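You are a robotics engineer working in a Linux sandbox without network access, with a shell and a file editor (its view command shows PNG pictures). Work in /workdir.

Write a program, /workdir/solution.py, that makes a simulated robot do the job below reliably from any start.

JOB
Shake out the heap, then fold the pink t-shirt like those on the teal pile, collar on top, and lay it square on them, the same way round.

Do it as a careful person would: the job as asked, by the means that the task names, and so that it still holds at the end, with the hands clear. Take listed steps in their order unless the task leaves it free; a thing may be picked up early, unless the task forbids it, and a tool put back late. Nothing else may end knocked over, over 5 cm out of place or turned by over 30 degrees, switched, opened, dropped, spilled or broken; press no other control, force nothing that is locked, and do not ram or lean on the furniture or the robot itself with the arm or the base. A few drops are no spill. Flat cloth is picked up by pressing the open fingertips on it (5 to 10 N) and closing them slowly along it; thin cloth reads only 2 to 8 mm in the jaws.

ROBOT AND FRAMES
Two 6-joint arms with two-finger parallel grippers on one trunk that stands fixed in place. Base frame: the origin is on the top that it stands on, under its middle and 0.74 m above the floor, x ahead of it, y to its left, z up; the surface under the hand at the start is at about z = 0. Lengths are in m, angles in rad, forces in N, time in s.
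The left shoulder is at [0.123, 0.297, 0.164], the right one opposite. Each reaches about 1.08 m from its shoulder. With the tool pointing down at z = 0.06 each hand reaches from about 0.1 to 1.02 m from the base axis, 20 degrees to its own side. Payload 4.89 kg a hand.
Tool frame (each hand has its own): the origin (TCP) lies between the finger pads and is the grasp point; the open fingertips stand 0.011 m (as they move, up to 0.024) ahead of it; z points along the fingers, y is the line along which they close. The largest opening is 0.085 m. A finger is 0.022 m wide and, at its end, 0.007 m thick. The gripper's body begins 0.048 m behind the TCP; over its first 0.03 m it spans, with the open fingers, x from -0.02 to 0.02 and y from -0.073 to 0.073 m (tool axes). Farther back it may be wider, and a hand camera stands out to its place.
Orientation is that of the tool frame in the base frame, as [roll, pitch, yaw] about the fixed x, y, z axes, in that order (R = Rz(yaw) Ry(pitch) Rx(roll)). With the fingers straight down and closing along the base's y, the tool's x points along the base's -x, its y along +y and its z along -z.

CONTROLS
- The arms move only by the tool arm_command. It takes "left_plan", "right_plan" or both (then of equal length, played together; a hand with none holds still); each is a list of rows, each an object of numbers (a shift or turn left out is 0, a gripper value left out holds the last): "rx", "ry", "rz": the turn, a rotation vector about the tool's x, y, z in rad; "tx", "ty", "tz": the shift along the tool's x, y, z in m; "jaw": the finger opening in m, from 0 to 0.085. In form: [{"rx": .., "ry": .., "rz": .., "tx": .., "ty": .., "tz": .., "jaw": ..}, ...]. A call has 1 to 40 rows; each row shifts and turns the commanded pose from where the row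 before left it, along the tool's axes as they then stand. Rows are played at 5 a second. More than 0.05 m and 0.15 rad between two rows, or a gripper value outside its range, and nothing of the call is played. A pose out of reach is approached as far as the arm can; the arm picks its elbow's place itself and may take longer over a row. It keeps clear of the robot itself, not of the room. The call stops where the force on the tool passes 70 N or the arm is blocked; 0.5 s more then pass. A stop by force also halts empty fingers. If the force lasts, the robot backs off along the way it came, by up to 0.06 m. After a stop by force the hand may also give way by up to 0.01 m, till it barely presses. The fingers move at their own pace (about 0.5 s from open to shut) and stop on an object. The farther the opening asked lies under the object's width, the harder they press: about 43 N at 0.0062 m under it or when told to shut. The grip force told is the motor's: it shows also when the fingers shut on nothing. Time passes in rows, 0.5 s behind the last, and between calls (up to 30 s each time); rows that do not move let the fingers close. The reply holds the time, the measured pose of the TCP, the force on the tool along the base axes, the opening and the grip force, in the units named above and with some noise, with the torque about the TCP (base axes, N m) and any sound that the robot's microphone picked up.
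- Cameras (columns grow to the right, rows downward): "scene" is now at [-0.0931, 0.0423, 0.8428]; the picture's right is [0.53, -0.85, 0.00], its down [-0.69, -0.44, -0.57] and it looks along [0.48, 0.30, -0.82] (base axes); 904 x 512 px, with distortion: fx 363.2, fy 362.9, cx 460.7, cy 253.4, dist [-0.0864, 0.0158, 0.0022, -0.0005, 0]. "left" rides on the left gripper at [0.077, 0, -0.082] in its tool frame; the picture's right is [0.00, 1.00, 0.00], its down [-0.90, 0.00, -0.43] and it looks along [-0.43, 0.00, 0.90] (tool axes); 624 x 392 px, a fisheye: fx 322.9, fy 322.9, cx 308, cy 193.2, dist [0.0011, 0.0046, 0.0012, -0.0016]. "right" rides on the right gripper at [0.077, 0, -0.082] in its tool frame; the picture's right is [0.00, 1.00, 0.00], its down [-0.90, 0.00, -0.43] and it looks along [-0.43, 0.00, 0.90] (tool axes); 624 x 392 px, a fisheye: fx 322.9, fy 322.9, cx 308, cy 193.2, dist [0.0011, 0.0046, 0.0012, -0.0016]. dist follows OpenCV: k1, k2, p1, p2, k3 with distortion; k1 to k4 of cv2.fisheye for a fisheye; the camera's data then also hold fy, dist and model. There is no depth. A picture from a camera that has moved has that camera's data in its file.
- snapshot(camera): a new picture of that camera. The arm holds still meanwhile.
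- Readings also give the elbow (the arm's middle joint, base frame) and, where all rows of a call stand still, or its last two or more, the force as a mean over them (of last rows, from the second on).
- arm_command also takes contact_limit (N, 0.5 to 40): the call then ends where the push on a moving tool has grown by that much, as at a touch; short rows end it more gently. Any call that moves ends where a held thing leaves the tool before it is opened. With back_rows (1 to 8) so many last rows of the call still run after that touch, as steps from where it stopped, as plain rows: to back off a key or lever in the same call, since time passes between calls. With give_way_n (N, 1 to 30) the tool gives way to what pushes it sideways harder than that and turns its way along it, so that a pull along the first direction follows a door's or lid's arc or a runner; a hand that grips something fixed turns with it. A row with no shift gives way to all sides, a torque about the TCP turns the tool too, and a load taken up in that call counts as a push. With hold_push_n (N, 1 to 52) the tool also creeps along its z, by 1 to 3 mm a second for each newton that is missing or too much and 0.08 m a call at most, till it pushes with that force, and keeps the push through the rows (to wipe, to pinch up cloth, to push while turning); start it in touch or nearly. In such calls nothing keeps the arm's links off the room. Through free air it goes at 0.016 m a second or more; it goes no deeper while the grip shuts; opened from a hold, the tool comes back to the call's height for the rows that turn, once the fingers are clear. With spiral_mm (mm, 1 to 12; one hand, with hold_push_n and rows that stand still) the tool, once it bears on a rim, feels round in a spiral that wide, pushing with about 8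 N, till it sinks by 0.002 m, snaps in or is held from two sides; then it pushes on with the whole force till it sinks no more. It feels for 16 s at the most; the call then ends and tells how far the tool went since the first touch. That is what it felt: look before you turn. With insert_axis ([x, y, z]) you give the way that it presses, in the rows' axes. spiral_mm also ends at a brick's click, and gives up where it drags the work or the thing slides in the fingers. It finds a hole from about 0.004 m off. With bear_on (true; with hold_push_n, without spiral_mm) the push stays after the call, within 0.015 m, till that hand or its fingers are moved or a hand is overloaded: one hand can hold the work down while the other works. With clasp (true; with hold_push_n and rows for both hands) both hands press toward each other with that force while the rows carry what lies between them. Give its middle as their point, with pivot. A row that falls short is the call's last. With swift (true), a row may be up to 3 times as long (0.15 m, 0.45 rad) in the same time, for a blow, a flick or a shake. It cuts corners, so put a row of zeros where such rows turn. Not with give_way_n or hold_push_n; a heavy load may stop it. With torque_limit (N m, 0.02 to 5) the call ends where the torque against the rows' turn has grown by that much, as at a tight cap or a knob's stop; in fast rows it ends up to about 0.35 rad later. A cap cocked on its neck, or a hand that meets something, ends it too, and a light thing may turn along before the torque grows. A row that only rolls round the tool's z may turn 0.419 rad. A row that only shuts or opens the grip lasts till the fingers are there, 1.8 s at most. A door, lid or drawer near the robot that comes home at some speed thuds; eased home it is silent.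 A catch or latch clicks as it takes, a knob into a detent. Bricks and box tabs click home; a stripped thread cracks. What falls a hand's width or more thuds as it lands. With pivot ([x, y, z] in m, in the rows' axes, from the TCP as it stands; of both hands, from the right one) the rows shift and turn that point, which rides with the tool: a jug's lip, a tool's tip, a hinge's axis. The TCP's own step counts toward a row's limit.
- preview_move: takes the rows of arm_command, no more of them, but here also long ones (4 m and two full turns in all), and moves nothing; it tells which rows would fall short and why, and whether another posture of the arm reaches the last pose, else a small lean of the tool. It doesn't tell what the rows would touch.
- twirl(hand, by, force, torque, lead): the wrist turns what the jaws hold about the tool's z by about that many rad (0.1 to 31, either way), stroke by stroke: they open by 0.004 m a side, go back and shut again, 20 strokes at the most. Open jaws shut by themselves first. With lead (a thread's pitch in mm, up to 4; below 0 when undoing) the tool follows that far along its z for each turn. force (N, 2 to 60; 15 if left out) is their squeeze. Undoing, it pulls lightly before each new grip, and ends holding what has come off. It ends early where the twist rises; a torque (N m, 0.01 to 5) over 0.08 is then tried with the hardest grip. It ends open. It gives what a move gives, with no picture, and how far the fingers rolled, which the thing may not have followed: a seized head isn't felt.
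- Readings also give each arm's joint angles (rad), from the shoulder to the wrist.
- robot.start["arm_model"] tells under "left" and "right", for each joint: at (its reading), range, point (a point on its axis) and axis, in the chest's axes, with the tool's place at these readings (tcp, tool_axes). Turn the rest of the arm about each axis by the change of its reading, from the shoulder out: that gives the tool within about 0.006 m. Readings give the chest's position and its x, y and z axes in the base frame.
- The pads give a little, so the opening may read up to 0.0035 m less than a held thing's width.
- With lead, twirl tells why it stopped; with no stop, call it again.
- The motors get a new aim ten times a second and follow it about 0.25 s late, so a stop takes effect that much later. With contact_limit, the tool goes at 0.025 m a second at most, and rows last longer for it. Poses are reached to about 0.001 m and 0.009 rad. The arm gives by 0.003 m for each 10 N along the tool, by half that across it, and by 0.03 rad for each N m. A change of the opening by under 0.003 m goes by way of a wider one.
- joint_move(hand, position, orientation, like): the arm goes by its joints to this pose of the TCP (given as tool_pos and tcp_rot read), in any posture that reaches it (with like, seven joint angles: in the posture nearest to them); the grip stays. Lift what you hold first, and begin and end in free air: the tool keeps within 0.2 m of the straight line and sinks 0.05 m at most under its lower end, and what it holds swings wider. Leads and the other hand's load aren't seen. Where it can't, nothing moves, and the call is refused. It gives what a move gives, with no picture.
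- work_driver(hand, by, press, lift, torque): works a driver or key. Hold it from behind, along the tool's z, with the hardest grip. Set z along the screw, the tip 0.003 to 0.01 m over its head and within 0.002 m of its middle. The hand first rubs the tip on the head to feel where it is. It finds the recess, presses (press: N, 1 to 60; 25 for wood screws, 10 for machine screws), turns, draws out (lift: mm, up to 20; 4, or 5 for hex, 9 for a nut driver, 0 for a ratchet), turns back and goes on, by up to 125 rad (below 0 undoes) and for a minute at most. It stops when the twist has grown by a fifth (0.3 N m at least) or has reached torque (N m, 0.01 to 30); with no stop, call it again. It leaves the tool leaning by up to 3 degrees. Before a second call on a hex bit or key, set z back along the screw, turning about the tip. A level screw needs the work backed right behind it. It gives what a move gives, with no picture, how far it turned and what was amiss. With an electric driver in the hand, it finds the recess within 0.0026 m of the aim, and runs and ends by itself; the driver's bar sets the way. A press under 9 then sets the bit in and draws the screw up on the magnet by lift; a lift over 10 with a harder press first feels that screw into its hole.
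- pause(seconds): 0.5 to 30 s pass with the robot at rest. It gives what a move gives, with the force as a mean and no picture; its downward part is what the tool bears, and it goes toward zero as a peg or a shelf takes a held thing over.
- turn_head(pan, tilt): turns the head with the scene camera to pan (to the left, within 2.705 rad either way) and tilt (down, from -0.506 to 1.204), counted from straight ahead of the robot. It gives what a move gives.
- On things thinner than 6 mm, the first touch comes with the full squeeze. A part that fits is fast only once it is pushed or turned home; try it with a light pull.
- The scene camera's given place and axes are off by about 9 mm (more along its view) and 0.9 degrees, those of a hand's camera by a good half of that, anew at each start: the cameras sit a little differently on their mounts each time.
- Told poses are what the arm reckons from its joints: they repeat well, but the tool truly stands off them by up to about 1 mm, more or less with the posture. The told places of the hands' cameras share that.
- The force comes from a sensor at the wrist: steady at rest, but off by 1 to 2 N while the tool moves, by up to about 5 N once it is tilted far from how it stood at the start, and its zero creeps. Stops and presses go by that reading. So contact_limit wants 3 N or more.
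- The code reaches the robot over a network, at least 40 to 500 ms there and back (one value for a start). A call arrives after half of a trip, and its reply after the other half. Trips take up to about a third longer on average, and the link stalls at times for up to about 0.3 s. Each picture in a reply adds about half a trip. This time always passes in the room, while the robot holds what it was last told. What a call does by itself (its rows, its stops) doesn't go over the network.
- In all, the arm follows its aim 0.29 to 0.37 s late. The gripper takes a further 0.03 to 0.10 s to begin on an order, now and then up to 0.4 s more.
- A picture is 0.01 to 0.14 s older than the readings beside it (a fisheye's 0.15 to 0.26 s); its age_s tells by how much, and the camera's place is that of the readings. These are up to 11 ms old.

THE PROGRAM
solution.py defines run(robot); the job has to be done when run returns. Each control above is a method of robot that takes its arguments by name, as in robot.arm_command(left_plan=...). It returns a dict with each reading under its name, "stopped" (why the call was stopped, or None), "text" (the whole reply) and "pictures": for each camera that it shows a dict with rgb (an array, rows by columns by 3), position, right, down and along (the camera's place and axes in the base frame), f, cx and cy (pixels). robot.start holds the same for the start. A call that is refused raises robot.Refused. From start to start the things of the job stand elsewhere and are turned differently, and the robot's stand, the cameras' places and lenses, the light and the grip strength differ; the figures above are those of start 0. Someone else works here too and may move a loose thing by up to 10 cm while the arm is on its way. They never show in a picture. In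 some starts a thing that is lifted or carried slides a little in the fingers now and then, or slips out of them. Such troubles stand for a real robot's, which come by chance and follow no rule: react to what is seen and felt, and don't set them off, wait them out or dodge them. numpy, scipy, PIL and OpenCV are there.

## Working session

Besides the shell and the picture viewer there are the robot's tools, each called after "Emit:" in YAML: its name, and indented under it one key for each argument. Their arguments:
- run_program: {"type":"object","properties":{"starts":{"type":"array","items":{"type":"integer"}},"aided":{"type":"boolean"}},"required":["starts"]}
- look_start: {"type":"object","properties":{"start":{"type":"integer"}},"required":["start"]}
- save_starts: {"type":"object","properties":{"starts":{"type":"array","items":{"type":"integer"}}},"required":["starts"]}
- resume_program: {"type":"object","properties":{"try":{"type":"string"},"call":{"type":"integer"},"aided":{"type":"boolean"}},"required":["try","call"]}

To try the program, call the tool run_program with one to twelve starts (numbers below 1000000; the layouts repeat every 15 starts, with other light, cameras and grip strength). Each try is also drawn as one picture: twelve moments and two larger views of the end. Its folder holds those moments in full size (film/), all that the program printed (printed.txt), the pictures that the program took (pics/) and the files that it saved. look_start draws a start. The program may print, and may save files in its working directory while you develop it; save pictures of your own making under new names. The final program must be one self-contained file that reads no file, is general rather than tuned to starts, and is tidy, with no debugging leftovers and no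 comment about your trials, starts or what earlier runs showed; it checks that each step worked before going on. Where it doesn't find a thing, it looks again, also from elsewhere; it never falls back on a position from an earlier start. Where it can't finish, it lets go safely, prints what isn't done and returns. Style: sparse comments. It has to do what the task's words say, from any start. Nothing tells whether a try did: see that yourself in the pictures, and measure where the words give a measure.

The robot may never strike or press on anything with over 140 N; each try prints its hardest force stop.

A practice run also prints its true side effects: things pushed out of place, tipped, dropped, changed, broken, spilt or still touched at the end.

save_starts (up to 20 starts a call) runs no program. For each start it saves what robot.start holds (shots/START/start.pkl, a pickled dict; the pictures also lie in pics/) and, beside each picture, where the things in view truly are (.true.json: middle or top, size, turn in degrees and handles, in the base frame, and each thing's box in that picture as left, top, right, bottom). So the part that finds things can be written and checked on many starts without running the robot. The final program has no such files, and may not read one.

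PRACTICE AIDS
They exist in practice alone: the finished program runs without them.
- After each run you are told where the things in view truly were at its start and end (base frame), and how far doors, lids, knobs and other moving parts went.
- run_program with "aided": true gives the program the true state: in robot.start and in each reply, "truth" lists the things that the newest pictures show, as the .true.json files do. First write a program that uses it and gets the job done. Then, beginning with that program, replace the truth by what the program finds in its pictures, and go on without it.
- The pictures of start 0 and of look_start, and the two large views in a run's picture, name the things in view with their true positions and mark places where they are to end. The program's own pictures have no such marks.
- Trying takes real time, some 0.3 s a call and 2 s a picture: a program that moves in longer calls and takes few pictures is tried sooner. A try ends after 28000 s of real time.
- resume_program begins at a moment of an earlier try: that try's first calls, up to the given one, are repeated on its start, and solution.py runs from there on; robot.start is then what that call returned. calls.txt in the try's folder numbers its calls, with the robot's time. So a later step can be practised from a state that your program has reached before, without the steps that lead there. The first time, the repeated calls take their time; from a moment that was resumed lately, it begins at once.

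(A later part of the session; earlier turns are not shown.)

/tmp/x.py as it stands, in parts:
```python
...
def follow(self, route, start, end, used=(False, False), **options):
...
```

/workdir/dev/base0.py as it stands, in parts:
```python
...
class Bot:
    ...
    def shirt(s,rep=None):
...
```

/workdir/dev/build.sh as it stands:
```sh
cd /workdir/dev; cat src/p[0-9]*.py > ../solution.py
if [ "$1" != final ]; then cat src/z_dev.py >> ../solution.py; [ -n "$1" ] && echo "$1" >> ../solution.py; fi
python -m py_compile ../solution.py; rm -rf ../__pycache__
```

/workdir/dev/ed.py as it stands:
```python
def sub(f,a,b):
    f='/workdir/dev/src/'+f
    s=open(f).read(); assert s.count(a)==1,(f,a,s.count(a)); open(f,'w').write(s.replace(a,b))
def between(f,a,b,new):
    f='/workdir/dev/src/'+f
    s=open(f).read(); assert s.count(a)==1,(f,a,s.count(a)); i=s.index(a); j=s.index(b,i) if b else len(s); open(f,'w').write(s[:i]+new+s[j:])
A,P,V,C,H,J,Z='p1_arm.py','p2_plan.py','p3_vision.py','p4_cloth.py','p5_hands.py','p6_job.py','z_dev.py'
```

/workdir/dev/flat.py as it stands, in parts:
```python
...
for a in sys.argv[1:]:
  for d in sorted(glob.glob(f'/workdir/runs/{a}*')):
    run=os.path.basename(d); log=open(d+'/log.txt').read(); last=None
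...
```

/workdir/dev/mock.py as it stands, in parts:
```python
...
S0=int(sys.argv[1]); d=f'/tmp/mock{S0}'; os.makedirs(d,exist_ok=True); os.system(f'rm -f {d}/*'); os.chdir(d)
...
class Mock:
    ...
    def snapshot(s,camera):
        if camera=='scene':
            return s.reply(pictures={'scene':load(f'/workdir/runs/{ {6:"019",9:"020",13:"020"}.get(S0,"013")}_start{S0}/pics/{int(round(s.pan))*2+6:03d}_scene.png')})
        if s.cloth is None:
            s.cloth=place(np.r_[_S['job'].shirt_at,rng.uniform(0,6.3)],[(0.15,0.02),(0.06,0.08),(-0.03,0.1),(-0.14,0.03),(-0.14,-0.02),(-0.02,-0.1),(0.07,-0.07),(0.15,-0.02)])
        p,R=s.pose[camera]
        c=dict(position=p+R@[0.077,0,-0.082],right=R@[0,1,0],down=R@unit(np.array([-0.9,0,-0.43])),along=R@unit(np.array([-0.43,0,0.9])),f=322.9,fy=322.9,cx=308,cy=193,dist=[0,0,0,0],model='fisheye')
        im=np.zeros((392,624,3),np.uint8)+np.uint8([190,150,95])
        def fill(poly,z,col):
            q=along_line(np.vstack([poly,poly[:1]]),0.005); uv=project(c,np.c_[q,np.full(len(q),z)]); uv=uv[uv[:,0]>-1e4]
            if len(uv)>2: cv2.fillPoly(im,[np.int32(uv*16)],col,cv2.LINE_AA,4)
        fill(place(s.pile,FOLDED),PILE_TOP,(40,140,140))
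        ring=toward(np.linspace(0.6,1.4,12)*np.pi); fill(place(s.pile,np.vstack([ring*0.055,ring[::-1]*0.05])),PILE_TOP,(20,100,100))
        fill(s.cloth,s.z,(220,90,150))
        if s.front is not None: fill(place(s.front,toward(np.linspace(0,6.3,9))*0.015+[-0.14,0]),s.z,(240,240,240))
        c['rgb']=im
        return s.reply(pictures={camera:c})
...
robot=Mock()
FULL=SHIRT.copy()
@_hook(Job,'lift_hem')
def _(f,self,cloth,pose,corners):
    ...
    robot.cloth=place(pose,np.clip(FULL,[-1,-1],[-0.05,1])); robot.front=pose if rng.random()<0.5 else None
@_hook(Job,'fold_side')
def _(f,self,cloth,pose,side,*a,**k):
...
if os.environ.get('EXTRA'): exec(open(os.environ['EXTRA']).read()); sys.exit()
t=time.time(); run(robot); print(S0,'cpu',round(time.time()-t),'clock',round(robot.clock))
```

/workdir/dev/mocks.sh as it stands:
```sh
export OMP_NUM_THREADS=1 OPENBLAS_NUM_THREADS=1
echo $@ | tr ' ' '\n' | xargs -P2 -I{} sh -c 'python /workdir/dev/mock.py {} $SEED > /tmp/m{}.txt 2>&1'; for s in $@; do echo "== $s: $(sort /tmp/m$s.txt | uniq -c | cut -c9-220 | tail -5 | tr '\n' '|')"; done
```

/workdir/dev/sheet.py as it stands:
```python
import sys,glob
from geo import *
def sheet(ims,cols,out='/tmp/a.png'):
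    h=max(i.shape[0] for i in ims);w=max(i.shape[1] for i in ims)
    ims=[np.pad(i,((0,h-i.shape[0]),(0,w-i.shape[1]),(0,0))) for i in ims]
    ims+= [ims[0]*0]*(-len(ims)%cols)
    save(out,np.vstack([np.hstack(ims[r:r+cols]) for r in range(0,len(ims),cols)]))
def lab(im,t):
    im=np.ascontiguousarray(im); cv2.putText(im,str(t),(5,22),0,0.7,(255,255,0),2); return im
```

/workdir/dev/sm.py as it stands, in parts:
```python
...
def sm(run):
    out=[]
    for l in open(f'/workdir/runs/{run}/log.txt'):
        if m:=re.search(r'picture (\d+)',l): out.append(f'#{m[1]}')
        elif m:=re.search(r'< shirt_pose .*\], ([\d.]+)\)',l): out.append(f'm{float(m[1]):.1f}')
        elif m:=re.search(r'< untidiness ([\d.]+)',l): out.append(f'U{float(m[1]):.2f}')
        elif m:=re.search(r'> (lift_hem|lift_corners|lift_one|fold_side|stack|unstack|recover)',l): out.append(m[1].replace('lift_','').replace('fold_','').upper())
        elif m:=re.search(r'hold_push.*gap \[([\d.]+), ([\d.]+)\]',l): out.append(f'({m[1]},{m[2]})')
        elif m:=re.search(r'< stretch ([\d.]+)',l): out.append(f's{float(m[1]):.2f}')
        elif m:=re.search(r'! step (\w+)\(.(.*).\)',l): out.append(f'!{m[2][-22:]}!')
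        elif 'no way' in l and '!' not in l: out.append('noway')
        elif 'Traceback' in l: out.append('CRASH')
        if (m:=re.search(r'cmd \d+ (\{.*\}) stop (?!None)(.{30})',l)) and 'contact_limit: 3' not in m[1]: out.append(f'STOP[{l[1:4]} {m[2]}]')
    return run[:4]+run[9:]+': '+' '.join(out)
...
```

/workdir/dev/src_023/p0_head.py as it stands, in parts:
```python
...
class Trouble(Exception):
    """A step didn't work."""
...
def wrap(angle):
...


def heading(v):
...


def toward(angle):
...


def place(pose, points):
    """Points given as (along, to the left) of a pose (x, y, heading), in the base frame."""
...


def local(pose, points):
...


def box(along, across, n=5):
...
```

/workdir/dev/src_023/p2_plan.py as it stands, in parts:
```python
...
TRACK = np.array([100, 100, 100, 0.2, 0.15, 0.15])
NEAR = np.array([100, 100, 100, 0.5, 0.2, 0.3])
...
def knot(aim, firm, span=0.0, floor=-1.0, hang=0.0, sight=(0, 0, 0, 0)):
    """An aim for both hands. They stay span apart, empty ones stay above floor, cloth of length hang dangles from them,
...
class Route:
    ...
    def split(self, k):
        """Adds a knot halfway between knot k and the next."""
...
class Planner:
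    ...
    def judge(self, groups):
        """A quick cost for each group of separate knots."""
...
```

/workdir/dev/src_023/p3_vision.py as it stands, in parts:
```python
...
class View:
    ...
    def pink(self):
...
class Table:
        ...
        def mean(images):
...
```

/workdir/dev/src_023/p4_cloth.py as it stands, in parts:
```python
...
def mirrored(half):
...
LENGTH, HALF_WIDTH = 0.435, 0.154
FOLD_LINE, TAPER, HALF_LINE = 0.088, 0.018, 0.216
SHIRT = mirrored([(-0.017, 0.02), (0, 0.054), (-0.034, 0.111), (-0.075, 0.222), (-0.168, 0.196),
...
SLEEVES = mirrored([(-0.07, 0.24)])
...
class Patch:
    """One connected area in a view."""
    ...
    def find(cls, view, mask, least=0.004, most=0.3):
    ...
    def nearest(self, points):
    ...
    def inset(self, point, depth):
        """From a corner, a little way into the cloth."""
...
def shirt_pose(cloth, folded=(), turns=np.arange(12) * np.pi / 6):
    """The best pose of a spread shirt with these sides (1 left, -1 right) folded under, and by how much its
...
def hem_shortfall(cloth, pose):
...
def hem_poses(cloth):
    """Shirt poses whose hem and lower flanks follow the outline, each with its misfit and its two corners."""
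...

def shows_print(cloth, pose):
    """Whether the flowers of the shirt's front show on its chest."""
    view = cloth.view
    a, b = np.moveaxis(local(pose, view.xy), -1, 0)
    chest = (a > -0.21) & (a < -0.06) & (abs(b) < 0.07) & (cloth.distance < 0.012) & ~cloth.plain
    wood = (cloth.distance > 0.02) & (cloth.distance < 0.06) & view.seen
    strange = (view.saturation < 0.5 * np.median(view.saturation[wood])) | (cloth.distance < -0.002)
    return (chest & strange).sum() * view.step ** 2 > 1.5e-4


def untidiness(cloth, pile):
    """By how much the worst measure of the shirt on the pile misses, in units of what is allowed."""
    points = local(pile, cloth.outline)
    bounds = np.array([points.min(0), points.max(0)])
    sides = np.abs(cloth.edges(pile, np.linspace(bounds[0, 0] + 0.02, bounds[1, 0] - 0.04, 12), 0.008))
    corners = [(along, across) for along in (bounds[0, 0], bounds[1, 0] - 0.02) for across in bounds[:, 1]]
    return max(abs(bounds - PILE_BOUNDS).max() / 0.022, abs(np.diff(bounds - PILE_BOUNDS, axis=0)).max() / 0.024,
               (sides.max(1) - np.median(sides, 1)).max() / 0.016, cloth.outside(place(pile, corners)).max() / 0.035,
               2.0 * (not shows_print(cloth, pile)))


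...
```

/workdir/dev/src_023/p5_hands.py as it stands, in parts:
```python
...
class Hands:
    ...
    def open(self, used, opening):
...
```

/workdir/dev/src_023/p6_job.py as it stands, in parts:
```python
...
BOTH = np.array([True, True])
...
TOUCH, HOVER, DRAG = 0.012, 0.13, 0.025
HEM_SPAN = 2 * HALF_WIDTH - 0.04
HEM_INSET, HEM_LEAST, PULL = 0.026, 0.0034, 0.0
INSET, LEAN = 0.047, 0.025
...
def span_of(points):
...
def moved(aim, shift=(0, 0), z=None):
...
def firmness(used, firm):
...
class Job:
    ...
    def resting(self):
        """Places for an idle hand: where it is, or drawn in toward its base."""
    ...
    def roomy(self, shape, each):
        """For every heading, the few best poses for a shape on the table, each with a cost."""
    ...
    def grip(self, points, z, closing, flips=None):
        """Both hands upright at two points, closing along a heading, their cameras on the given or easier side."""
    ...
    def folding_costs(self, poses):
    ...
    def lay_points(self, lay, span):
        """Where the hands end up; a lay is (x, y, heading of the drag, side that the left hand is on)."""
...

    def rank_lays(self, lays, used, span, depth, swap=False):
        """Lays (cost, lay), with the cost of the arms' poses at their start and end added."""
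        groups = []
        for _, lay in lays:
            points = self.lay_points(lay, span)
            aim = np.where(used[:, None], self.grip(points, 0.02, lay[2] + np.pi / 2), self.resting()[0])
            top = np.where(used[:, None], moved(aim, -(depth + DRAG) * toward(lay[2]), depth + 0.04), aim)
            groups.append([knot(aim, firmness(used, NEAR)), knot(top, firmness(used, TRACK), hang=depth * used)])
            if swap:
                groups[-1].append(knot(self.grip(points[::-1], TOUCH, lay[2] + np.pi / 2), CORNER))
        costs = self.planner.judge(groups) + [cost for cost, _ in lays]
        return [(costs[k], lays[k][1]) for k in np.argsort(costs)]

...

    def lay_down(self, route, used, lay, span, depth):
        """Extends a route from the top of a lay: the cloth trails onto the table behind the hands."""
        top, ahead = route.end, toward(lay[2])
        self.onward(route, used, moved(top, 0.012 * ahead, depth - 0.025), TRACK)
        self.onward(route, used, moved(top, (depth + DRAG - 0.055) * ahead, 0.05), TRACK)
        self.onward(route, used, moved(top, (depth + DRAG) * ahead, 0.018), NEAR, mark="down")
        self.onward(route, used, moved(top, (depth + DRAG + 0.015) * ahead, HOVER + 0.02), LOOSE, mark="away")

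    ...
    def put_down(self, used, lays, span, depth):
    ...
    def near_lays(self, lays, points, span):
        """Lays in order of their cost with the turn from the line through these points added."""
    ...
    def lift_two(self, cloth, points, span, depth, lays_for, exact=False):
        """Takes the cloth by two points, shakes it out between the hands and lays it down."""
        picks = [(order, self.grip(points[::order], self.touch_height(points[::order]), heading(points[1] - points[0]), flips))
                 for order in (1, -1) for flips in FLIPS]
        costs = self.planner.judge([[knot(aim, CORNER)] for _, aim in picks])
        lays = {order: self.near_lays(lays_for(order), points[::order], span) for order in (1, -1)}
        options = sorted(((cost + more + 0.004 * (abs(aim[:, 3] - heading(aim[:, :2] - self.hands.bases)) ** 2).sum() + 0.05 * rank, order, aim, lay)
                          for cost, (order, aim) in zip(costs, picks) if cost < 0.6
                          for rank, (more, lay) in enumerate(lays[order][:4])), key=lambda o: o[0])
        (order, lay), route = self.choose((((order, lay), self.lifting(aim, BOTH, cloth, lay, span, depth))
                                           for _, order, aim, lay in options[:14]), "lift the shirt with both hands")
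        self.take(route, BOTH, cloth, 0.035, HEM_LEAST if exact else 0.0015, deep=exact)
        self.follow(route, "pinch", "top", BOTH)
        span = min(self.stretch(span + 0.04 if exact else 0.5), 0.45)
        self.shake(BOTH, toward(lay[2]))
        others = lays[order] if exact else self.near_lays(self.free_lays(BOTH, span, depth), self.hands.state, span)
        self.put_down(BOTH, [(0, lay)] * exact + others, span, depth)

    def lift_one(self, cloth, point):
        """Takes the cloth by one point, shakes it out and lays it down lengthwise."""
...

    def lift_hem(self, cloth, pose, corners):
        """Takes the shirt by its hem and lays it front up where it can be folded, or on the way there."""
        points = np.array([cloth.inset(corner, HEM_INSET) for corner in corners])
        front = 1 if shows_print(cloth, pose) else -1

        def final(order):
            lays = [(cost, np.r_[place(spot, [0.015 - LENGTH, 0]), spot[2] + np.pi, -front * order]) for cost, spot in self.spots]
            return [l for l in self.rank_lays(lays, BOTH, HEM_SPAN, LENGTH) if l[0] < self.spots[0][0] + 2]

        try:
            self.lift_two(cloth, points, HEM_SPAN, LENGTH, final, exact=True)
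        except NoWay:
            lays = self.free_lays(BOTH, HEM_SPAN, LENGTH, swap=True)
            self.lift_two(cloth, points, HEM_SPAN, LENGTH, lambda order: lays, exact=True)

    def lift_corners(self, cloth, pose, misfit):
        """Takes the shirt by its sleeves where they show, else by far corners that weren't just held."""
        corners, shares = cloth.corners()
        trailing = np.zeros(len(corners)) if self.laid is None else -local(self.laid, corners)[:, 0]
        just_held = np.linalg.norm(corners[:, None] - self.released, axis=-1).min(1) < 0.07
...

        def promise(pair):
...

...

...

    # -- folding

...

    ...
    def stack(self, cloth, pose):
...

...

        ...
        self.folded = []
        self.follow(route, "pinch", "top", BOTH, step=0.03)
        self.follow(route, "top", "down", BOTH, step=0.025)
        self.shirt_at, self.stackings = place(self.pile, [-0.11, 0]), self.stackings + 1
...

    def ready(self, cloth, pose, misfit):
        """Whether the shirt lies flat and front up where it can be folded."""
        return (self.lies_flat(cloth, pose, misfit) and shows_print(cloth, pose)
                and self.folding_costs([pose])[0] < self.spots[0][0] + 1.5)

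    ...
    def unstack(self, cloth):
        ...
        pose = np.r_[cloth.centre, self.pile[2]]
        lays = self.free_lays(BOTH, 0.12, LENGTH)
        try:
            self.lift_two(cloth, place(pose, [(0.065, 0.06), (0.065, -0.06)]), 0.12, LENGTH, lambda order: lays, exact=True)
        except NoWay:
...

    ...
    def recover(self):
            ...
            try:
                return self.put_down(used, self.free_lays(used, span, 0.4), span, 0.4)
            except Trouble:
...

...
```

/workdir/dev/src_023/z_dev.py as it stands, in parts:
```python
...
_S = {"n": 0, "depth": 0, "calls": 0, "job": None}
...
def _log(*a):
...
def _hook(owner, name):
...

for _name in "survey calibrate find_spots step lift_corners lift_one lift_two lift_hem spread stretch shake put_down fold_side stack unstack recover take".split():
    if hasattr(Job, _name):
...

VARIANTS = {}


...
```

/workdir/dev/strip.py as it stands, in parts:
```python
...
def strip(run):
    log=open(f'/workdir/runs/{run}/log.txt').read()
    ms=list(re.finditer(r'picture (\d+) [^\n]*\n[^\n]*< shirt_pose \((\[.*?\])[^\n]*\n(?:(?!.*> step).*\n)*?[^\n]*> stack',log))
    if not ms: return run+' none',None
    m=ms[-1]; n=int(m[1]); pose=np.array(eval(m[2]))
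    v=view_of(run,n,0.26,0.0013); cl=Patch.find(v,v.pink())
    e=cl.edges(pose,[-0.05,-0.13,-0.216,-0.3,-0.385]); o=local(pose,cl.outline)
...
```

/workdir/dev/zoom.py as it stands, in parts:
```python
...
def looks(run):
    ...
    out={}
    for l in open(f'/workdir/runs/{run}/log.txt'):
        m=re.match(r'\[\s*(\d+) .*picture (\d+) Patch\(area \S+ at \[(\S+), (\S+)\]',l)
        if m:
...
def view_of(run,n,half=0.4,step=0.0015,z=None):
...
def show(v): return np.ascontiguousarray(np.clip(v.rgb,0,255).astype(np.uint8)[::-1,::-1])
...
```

View /tmp/a.png

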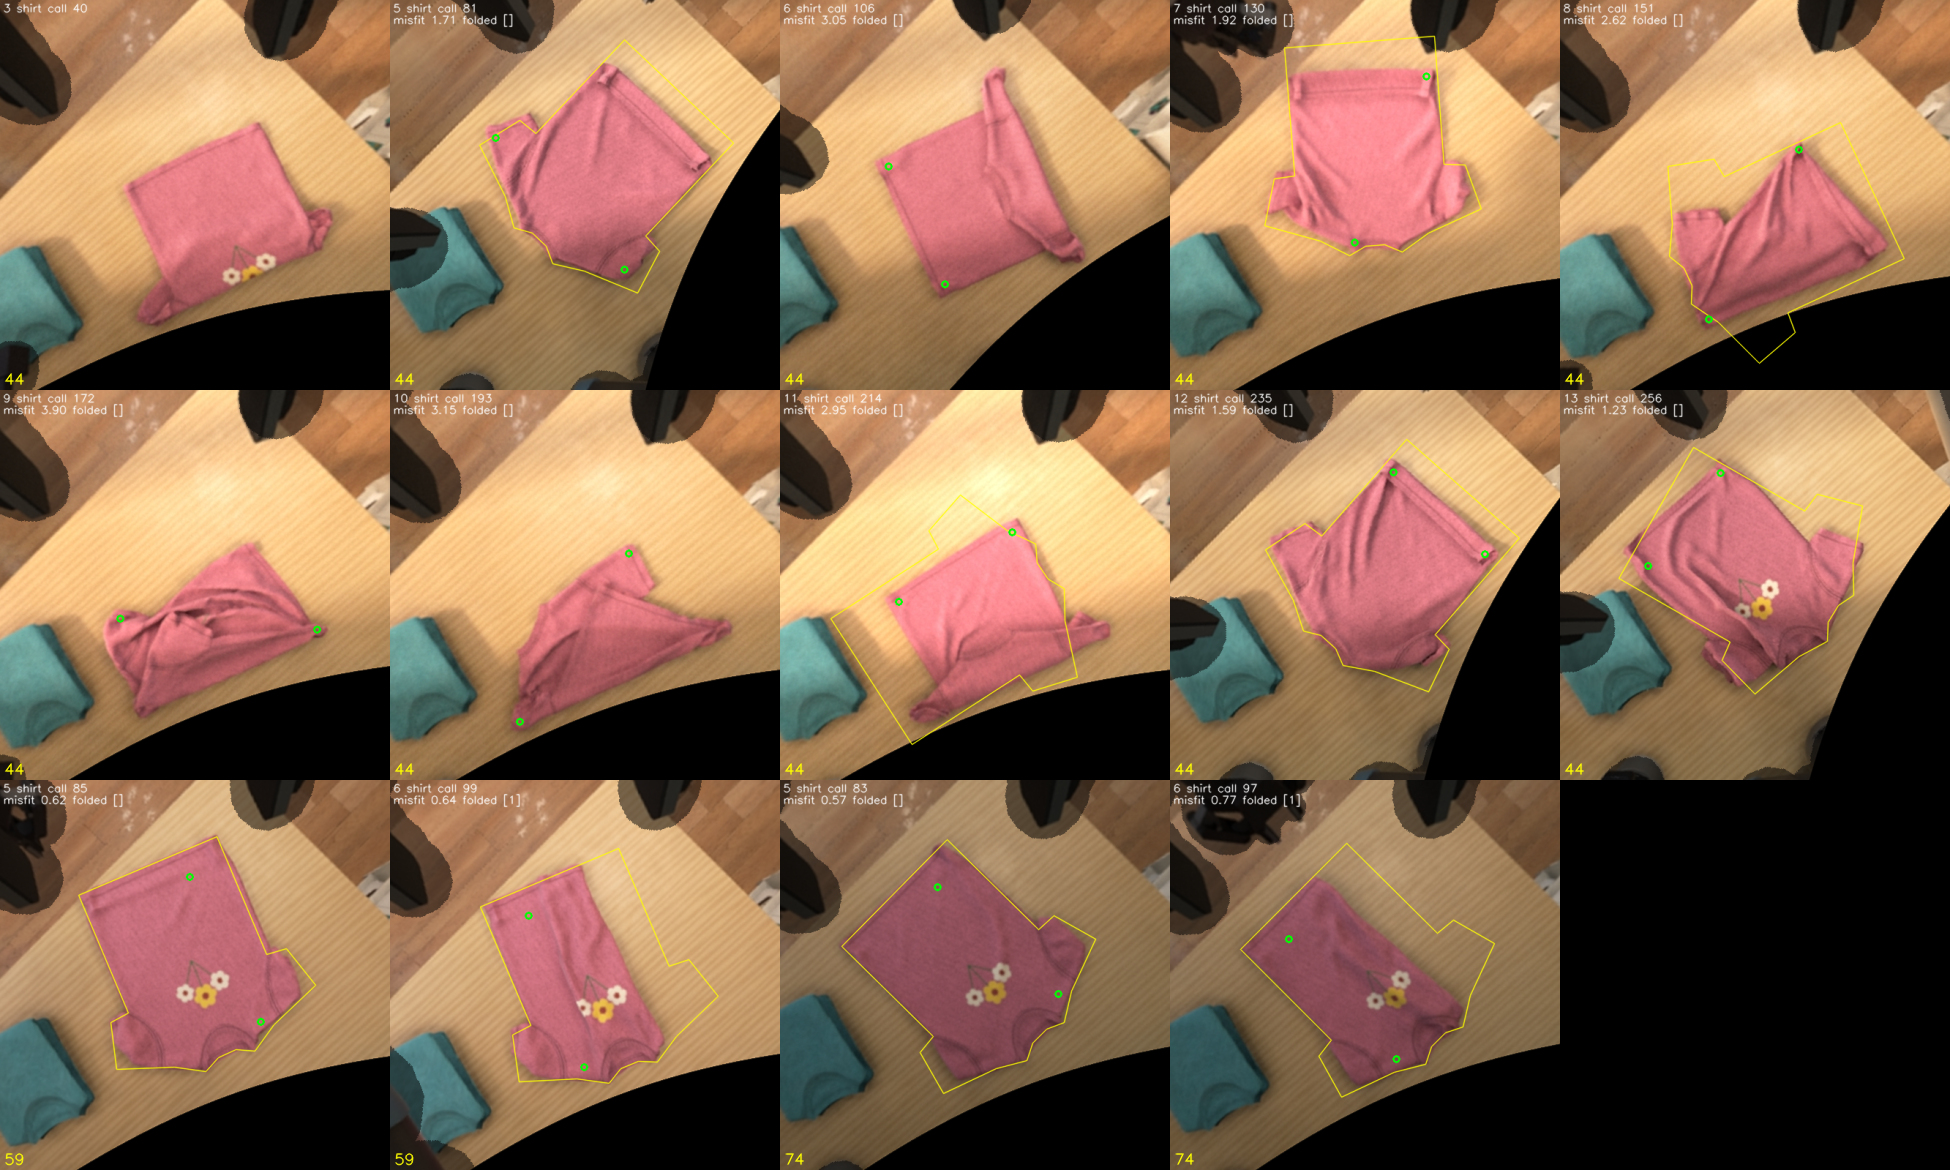

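```bash
cd /workdir/dev; cat > hems.py <<'EOF'
from zoom import *
import os
ims=[]
for a in sys.argv[1:]:
  for d in sorted(glob.glob(f'/workdir/runs/{a}*')):
    run=os.path.basename(d); log=open(d+'/log.txt').read()
    steps=log.split('> step')[1:]
    for s,t in zip(steps,steps[1:]):
        if '> lift_hem' not in s or 'step False' not in s or 'lift_corners' in s: continue
        n=int(re.findall(r'picture (\d+)',s)[-1]); m=re.findall(r'picture (\d+)',t)
        if not m: continue
        m=int(m[-1]) if '> stack' not in t else int(m[0])
        said=re.findall(r'shows_print (\w+)',s)[-1]; mf=re.findall(r'< shirt_pose .*\], ([\d.]+)\)',t)
        v=view_of(run,m,0.4); cl=Patch.find(v,v.pink()); pose,mf=shirt_pose(cl)
        txt=f'{run[1:3]}/{run[9:]}:{n} said {said[0]} -> m{mf:.1f} {str(shows_print(cl,pose))[0]} h{hem_shortfall(cl,pose)*1000:.0f}'
        print(txt)
        im=np.hstack([show(view_of(run,k,0.28,0.56/170))[:168,:168] for k in (n,m)]); cv2.putText(im,txt,(2,14),0,0.45,(0,0,0),3); cv2.putText(im,txt,(2,14),0,0.45,(255,255,255),1); ims.append((said,im))
ims.sort(key=lambda i:i[0]); sheet([i[1] for i in ims],6)
EOF
python hems.py 020 022 023 | paste - - - 
```

```text
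20/0:3 said T -> m0.5 T h3	20/1:3 said F -> m1.2 F h28	20/1:4 said F -> m0.8 T h25
20/1:13 said F -> m1.9 F h57	20/10:3 said T -> m0.7 T h10	20/12:3 said T -> m0.8 T h-1
20/13:3 said F -> m1.8 T h46	20/13:5 said F -> m1.7 T h52	20/13:7 said F -> m1.9 T h57
20/13:9 said F -> m2.0 F h59	20/13:11 said F -> m1.7 T h42	20/13:13 said F -> m1.4 T h41
20/14:3 said T -> m0.5 T h-4	20/14:11 said F -> m2.0 F h54	20/14:13 said F -> m1.8 F h52
20/3:3 said F -> m1.8 T h49	20/3:14 said F -> m1.4 T h43	20/7:3 said T -> m0.6 T h5
20/8:3 said T -> m0.6 T h6	20/9:3 said F -> m1.3 F h38	20/9:5 said F -> m2.1 F h62
20/9:7 said F -> m2.2 T h65	20/9:9 said T -> m0.7 T h22	22/15:3 said T -> m0.6 T h1
22/16:3 said T -> m0.5 T h-1	22/18:3 said T -> m0.5 T h2	22/20:3 said T -> m0.6 T h3
22/22:3 said T -> m0.5 F h-3	22/22:4 said F -> m1.8 T h53	22/22:6 said T -> m0.5 T h-1
22/23:3 said T -> m0.4 T h1	22/24:3 said T -> m0.5 T h1	22/24:5 said T -> m0.5 T h1
22/25:6 said F -> m0.9 F h27	22/25:7 said F -> m1.9 T h56	22/25:9 said T -> m0.7 T h-8
22/26:4 said F -> m0.7 T h20	22/27:3 said T -> m1.2 T h3	22/27:4 said T -> m0.9 T h-0
22/28:6 said F -> m0.7 F h22	22/28:7 said F -> m1.4 T h39	22/29:3 said T -> m0.7 T h2
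23/31:4 said T -> m0.6 T h0	23/38:4 said T -> m0.5 T h7	23/44:4 said F -> m1.7 F h52
23/44:6 said F -> m1.9 F h57	23/44:11 said F -> m1.6 F h47	23/44:12 said F -> m1.2 T h15
23/46:4 said T -> m0.5 T h3	23/53:4 said T -> m0.7 T h-2	23/59:4 said T -> m0.6 T h-1
23/61:4 said T -> m0.6 T h-1	23/68:4 said T -> m0.5 T h3	23/74:4 said T -> m0.6 T h-2
23/76:4 said T -> m0.5 T h-1	23/83:4 said T -> m0.5 T h-3	23/89:4 said T -> m0.6 T h5
```

View /tmp/a.png

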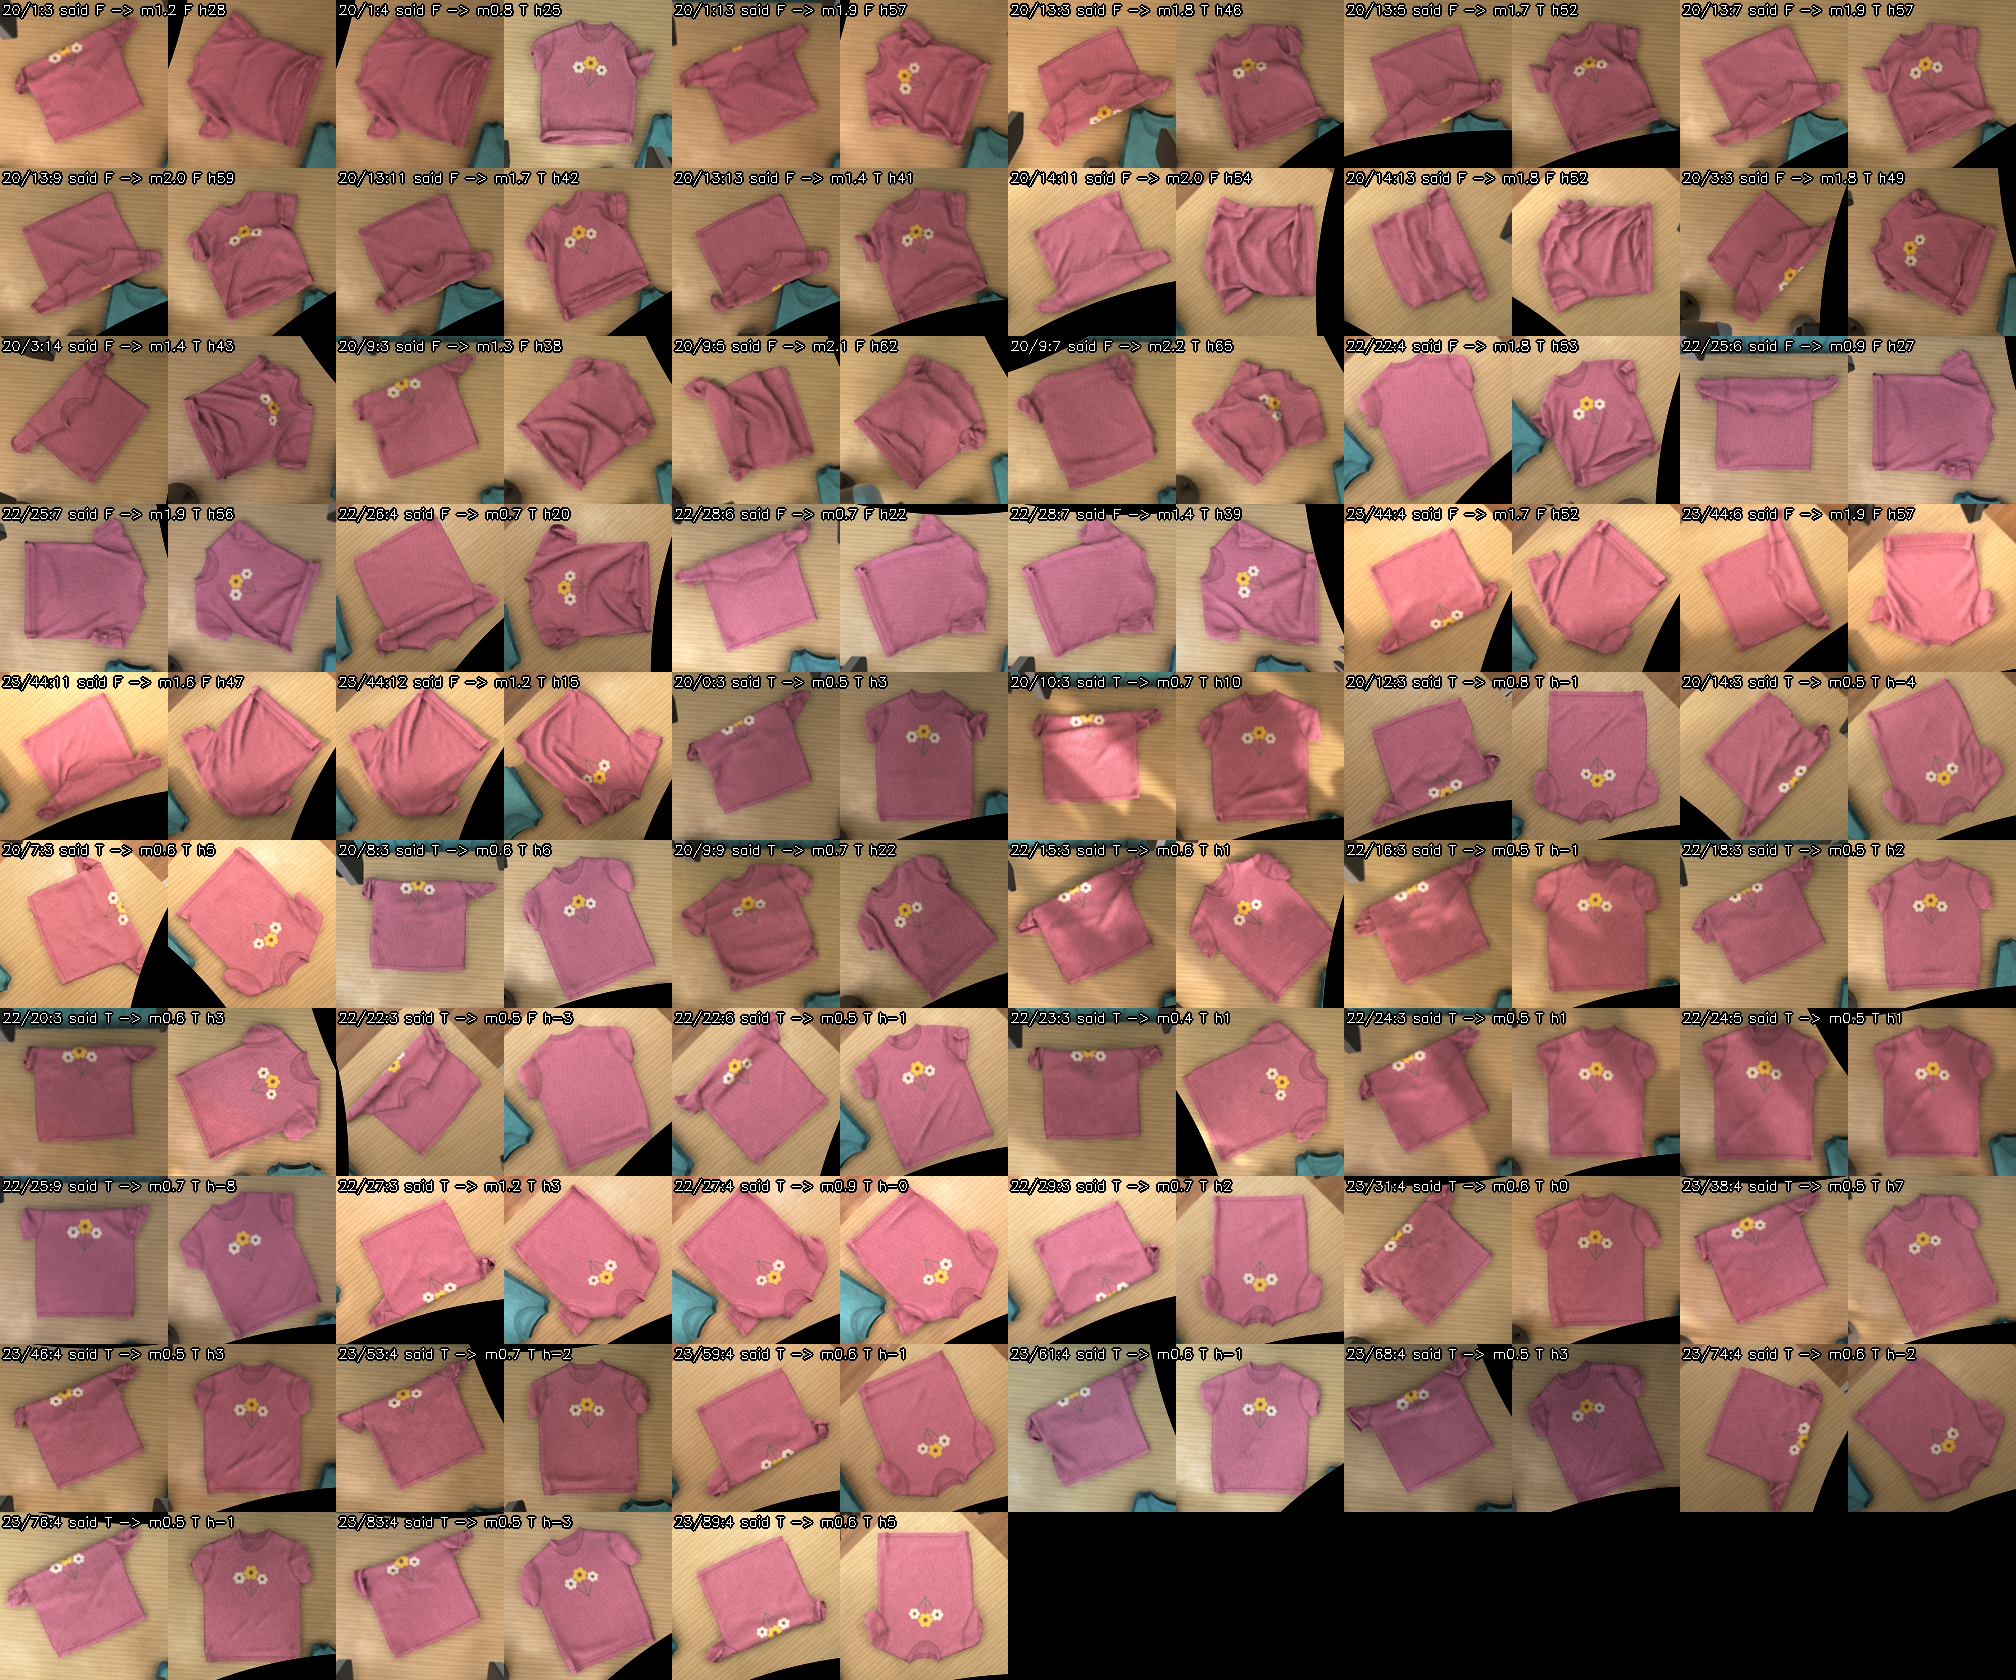

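```bash
cd /workdir/dev; cat > /tmp/e.py <<'EOF'
import sys; sys.path.insert(0,'/workdir/dev')
from ed import *
between(C,'''def shows_print(''','''def untidiness''','''def print_area(cloth, pose):
    along, across = np.moveaxis(local(pose, cloth.view.xy), -1, 0)
    chest = (abs(along + 0.14) < 0.09) & (abs(across) < 0.09)
    return (chest & cloth.mask & ~cloth.plain & cloth.view.seen).sum() * cloth.view.step ** 2


def shows_print(cloth, pose):
    """Whether the flowers of the shirt's front show on its chest."""
    return print_area(cloth, pose) > 8e-4


''')
between(J,'''    def rank_lays(''','''    def lay_down(''','''    def rank_lays(self, lays, used, span, depth):
        """Lays (cost, lay), with the cost of the arms' poses at their start and end added."""
        groups = []
        for _, lay in lays:
            points = self.lay_points(lay, span)
            aim = np.where(used[:, None], self.grip(points, 0.02, lay[2] + np.pi / 2), self.resting()[0])
            top = np.where(used[:, None], moved(aim, -(depth + DRAG) * toward(lay[2]), depth + 0.04), aim)
            groups.append([knot(aim, firmness(used, NEAR)), knot(top, firmness(used, TRACK), hang=depth * used)])
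        costs = self.planner.judge(groups) + [cost for cost, _ in lays]
        return [(costs[k], lays[k][1]) for k in np.argsort(costs)]

    def free_lays(self, used, span, depth, sides=(1,), by_hem=False):
        """Lays anywhere, best those that bring the shirt near the place and heading for folding."""
        shape, spot = box((-depth, 0.02), (-span / 2 - 0.04, span / 2 + 0.04)), self.spots[0][1]
        handy, facing = place(spot, [-LENGTH / 2, 0]), spot[2] + np.pi * by_hem
        lays = [(cost / 3 + 3 * np.sum((place(pose, [-depth / 2, 0]) - handy) ** 2)
                 + (0.15 if by_hem else 0.04) * wrap(pose[2] - facing) ** 2, np.r_[pose, side])
                for cost, pose in self.roomy(shape, 2) for side in sides]
        return self.rank_lays(lays, used, span, depth)

''')
sub(J,'''        others = lays[order] if exact else self.near_lays(self.free_lays(BOTH, span, depth), self.hands.state, span)
        self.put_down(BOTH, [(0, lay)] * exact + others, span, depth)''','''        others = lays[order] if exact else self.near_lays(self.free_lays(BOTH, span, depth, [lay[3]]), self.hands.state, span)
        self.put_down(BOTH, [(0, lay)] * exact + others, span, depth)''')
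between(J,'''    def lift_hem(self''','''    # -- folding''','''    def lift_hem(self, cloth, corners):
        """Lays the shirt by its hem where it can be folded, or on the way there. The same face stays up:
        turned over by its hem, it would pleat."""
        points = np.array([cloth.inset(corner, HEM_INSET) for corner in corners])

        def final(order):
            lays = [(cost, np.r_[place(spot, [0.015 - LENGTH, 0]), spot[2] + np.pi, -order]) for cost, spot in self.spots]
            return [l for l in self.rank_lays(lays, BOTH, HEM_SPAN, LENGTH) if l[0] < self.spots[0][0] + 2]

        def part_way(order):
            return self.free_lays(BOTH, HEM_SPAN, LENGTH, [-order], by_hem=True)

        try:
            self.lift_two(cloth, points, HEM_SPAN, LENGTH, final, exact=True)
        except NoWay:
            self.lift_two(cloth, points, HEM_SPAN, LENGTH, part_way, exact=True)

    def lift_pair(self, cloth, corners, depth, turn_over):
        points = np.array([cloth.inset(corner, depth) for corner in corners])
        first_left = np.sin(heading(points[0] - points[1]) - heading(points.mean(0) - cloth.centre)) > 0
        side = 1 if first_left != turn_over else -1
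        self.lift_two(cloth, points, 0.42, 0.38, lambda order: self.free_lays(BOTH, 0.42, 0.38, [side * order]))

    def lift_corners(self, cloth, pose, misfit):
        """Takes the shirt by its sleeves where they show and lays it front up, else by far corners that weren't just held."""
        corners, shares = cloth.corners()
        trailing = np.zeros(len(corners)) if self.laid is None else -local(self.laid, corners)[:, 0]
        just_held = np.linalg.norm(corners[:, None] - self.released, axis=-1).min(1) < 0.07
        luck = self.planner.random.uniform(0, 0.03 * min(self.lifts, 5), len(corners))

        def promise(pair):
            return span_of(corners[pair]) + trailing[pair].max() + (luck - 0.2 * shares)[pair].sum() - just_held[pair].all()

        pairs = sorted(map(list, itertools.combinations(range(len(corners)), 2)), key=promise, reverse=True)
        choices = [(corners[pair], turn_over) for pair in pairs[:2] for turn_over in (False, True)]
        if misfit < 2.2:
            choices.insert(0, (cloth.nearest(place(pose, SLEEVES)), not shows_print(cloth, pose)))
        depth = 0.018 + 0.008 * (self.failures % 3)
        for pair, turn_over in choices:
            with contextlib.suppress(NoWay):
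                return self.lift_pair(cloth, pair, depth, turn_over)
        for corner in corners[np.argsort(shares - trailing - luck)[:3]]:
            with contextlib.suppress(NoWay):
                return self.lift_one(cloth, cloth.inset(corner, depth))
        raise Trouble("the shirt is out of reach")

    def lies_flat(self, cloth, pose, misfit):
        """Whether the shirt is spread front up. Pleats show as a shirt that is too short."""
        return misfit < 1 and shows_print(cloth, pose) and hem_shortfall(cloth, pose) < 0.015 + 0.002 * max(self.shakes - 8, 0)

    def find_hem(self, cloth, pose, misfit):
        """The corners of the hem, left first, if it shows and lifting it promises to help."""
        nearly = misfit < 1.6 and shows_print(cloth, pose) and hem_shortfall(cloth, pose) < 0.02 and self.hem_lifts < 3
        if nearly or self.lies_flat(cloth, pose, misfit):
            return cloth.nearest(place(pose, mirrored([(-LENGTH, HALF_WIDTH + 0.02)])))
        for off, pose, ends in hem_poses(cloth) * (self.hem_lifts == 0):
            if off < (0.018 if self.laid is not None and np.cos(pose[2] - self.laid[2]) > 0.6 else 0.011):
                return ends

    def spread(self, cloth, pose, misfit):
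        """One step toward a flat shirt."""
        hem = self.find_hem(cloth, pose, misfit)
        self.shakes += 1
        with contextlib.suppress(NoWay):
            if hem is not None:
                self.lift_hem(cloth, hem)
                self.hem_lifts += 1
                return
        self.hem_lifts = 0
        self.lift_corners(cloth, pose, misfit)
        self.lifts += 1

''')
sub(J,'''        return (self.lies_flat(cloth, pose, misfit) and shows_print(cloth, pose)
                and self.folding_costs([pose])[0] < self.spots[0][0] + 1.5)''','''        return self.lies_flat(cloth, pose, misfit) and self.folding_costs([pose])[0] < self.spots[0][0] + 1.5''')
sub(J,'''        lays = self.free_lays(BOTH, 0.12, LENGTH)
        try:
            self.lift_two(cloth, place(pose, [(0.065, 0.06), (0.065, -0.06)]), 0.12, LENGTH, lambda order: lays, exact=True)''','''        try:
            self.lift_two(cloth, place(pose, mirrored([(0.065, 0.06)])), 0.12, LENGTH,
                          lambda order: self.free_lays(BOTH, 0.12, LENGTH, [order]), exact=True)''')
sub(J,'''self.free_lays(used, span, 0.4), span, 0.4)''','''self.free_lays(used, span, 0.4, (1, -1)), span, 0.4)''')
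sub(C,'''FOLD_LINE, TAPER, HALF_LINE = 0.088, 0.018, 0.216''','''FOLD_LINE, TAPER, HALF_LINE = 0.080, 0.0, 0.216''')
sub(J,'''        self.follow(route, "pinch", "top", BOTH, step=0.03)
        self.follow(route, "top", "down", BOTH, step=0.025)''','''        self.follow(route, "pinch", "top", BOTH, step=0.03 * PACE)
        self.follow(route, "top", "down", BOTH, step=0.025 * PACE)''')
sub(J,'''HEM_INSET, HEM_LEAST, PULL = 0.026, 0.0034, 0.0''','''HEM_INSET, HEM_LEAST, PULL, PACE = 0.026, 0.0034, 0.0, 1.0''')
sub(Z,'''"survey calibrate find_spots step lift_corners''','''"survey calibrate find_spots step lift_pair lift_corners''')
sub(Z,'''VARIANTS = {}
''','''VARIANTS, FLIP_FIRST = {}, False


@_hook(Job, "lift_pair")
def _(f, self, cloth, corners, depth, turn_over):
    return f(self, cloth, corners, depth, turn_over != (FLIP_FIRST and self.lifts == 0))

''')
s=open('/workdir/dev/mock.py').read()
a=s.index("@_hook(Job,'lift_hem')"); b=s.index("@_hook(Job,'fold_side')")
s=s[:a]+'''robot.face=bool(int(os.environ.get('FACE',1))); robot.hem=False
@_hook(Job,'lift_hem')
def _(f,self,*a):
    robot.hem=True
    try: f(self,*a)
    finally: robot.hem=False
@_hook(Job,'take')
def _(f,self,route,used,cloth,*a,**k):
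    g=route.states[route.marks['pinch']][:,:2]
    robot.left=np.sign(np.sin(heading(g[0]-g[1])-heading(g.mean(0)-cloth.centre)))
    f(self,route,used,cloth,*a,**k)
@_hook(Job,'put_down')
def _(f,self,*a,**k):
    f(self,*a,**k)
    lay=self.laid; robot.face^=bool(lay[3]!=robot.left)
    if robot.hem: pose=np.r_[place(lay,[0.015-LENGTH,0]),lay[2]+np.pi]; robot.cloth=place(pose,FULL); robot.pose_true=pose
    else: pose=np.r_[place(lay,[0.13,0]),lay[2]]; robot.cloth=place(pose,mirrored([(-0.11,0.24),(-0.17,0.2),(-0.19,0.154),(-LENGTH,0.154)]))
    robot.front=pose if robot.face else None
    _log('MOCK lay',pose,'hem',robot.hem,'same',lay[3]==robot.left,'front',robot.face)
'''+s[b:]
s=s.replace("toward(np.linspace(0,6.3,9))*0.015","toward(np.linspace(0,6.3,9))*0.025")
s=s.replace("print(S0,'cpu',round(time.time()-t),'clock',round(robot.clock))","print(S0,'cpu',round(time.time()-t),'lifts',_S['job'].shakes)")
open('/workdir/dev/mock.py','w').write(s)
EOF
python /tmp/e.py; cat > /tmp/pa.py <<'EOF'
import sys; sys.path.insert(0,'/workdir/dev')
from zoom import *
import os
out=[]
for d in sorted(glob.glob('/workdir/runs/02[023]*')):
    run=os.path.basename(d); log=open(d+'/log.txt').read()
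    for m in re.finditer(r'picture (\d+) [^\n]*\n[^\n]*< shirt_pose \((\[.*?\]), ([\d.]+)',log):
        if float(m[3])<2.5:
            v=view_of(run,int(m[1]),0.35); cl=Patch.find(v,v.pink()); out.append((round(print_area(cl,np.array(eval(m[2])))*1e4,1),run[1:3]+'/'+run[9:]+':'+m[1],round(float(m[3]),1)))
out.sort(); print(len(out)); print(out[:40]); print(out[-3:])
EOF
python /tmp/pa.py; time FACE=0 STEPS=12 sh mocks.sh 0 1 2 3 4 5 6 7 8 9 10 11 12 13 14
```

```text
166
[(np.float64(0.0), '20/13:11', 2.4), (np.float64(0.0), '20/13:13', 2.3), (np.float64(0.0), '20/13:5', 2.3), (np.float64(0.0), '20/13:7', 2.2), (np.float64(0.0), '20/13:9', 2.2), (np.float64(0.0), '20/14:11', 2.5), (np.float64(0.0), '20/14:12', 1.6), (np.float64(0.0), '20/14:14', 1.3), (np.float64(0.0), '20/1:4', 1.2), (np.float64(0.0), '20/3:14', 2.3), (np.float64(0.0), '20/9:4', 1.1), (np.float64(0.0), '20/9:6', 1.6), (np.float64(0.0), '20/9:7', 1.3), (np.float64(0.0), '22/22:3', 2.3), (np.float64(0.0), '22/22:4', 0.6), (np.float64(0.0), '22/22:6', 2.2), (np.float64(0.0), '22/25:4', 2.3), (np.float64(0.0), '22/25:6', 2.5), (np.float64(0.0), '22/25:7', 0.9), (np.float64(0.0), '22/26:4', 0.9), (np.float64(0.0), '22/28:7', 0.7), (np.float64(0.0), '23/44:12', 1.6), (np.float64(0.0), '23/44:5', 1.7), (np.float64(0.0), '23/44:7', 1.9), (np.float64(0.1), '22/29:3', 2.2), (np.float64(0.2), '22/25:3', 2.3), (np.float64(0.2), '22/28:3', 2.2), (np.float64(0.3), '22/24:3', 2.4), (np.float64(0.4), '20/12:3', 2.4), (np.float64(0.4), '22/18:3', 2.3), (np.float64(0.4), '22/20:3', 2.4), (np.float64(0.4), '22/23:3', 2.4), (np.float64(0.5), '20/1:15', 1.7), (np.float64(0.5), '22/15:3', 2.4), (np.float64(0.5), '22/27:3', 2.3), (np.float64(0.6), '20/1:3', 2.4), (np.float64(1.3), '20/7:3', 2.2), (np.float64(1.4), '22/16:3',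 2.3), (np.float64(29.5), '20/3:15', 1.0), (np.float64(31.4), '22/26:7', 1.1)]
[(np.float64(47.3), '22/16:5', 0.5), (np.float64(48.6), '22/16:4', 0.5), (np.float64(50.9), '22/16:7', 0.4)]
== 0: 0 cpu 24 lifts 4|The shirt lies folded on the pile.|
== 1: 1 cpu 24 lifts 4|The shirt lies folded on the pile.|
== 2: 2 cpu 26 lifts 4|The shirt lies folded on the pile.|
== 3: 3 cpu 22 lifts 4|The shirt lies folded on the pile.|
== 4: 4 cpu 28 lifts 4|The shirt lies folded on the pile.|
== 5: 5 cpu 36 lifts 4|The shirt lies folded on the pile.|
== 6: 6 cpu 27 lifts 4|The shirt lies folded on the pile.|
== 7: 7 cpu 27 lifts 4|The shirt lies folded on the pile.|
== 8: 8 cpu 28 lifts 4|The shirt lies folded on the pile.|
== 9: 9 cpu 27 lifts 4|The shirt lies folded on the pile.|
== 10: 10 cpu 23 lifts 4|The shirt lies folded on the pile.|
== 11: 11 cpu 26 lifts 4|The shirt lies folded on the pile.|
== 12: 12 cpu 44 lifts 4|The shirt lies folded on the pile.|
== 13: 13 cpu 20 lifts 4|The shirt lies folded on the pile.|
== 14: 14 cpu 26 lifts 4|The shirt lies folded on the pile.|
real	3m35.264s
user	6m46.062s
sys	0m4.037s
```

```bash
cd /workdir/dev; sed -i 's/if misfit < 2.2:/if misfit < 2:/' src/p6_job.py; sh build.sh "STEPS, STACKINGS = 11, 1
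VARIANTS = {n: dict(PACE=0.5 if n in (33, 35, 39, 40, 42, 43) else 1.0, FLIP_FIRST=n in (32, 37, 40, 42)) for n in range(30, 45)}"; cp -r src src_026
```

```text
(no output)
```

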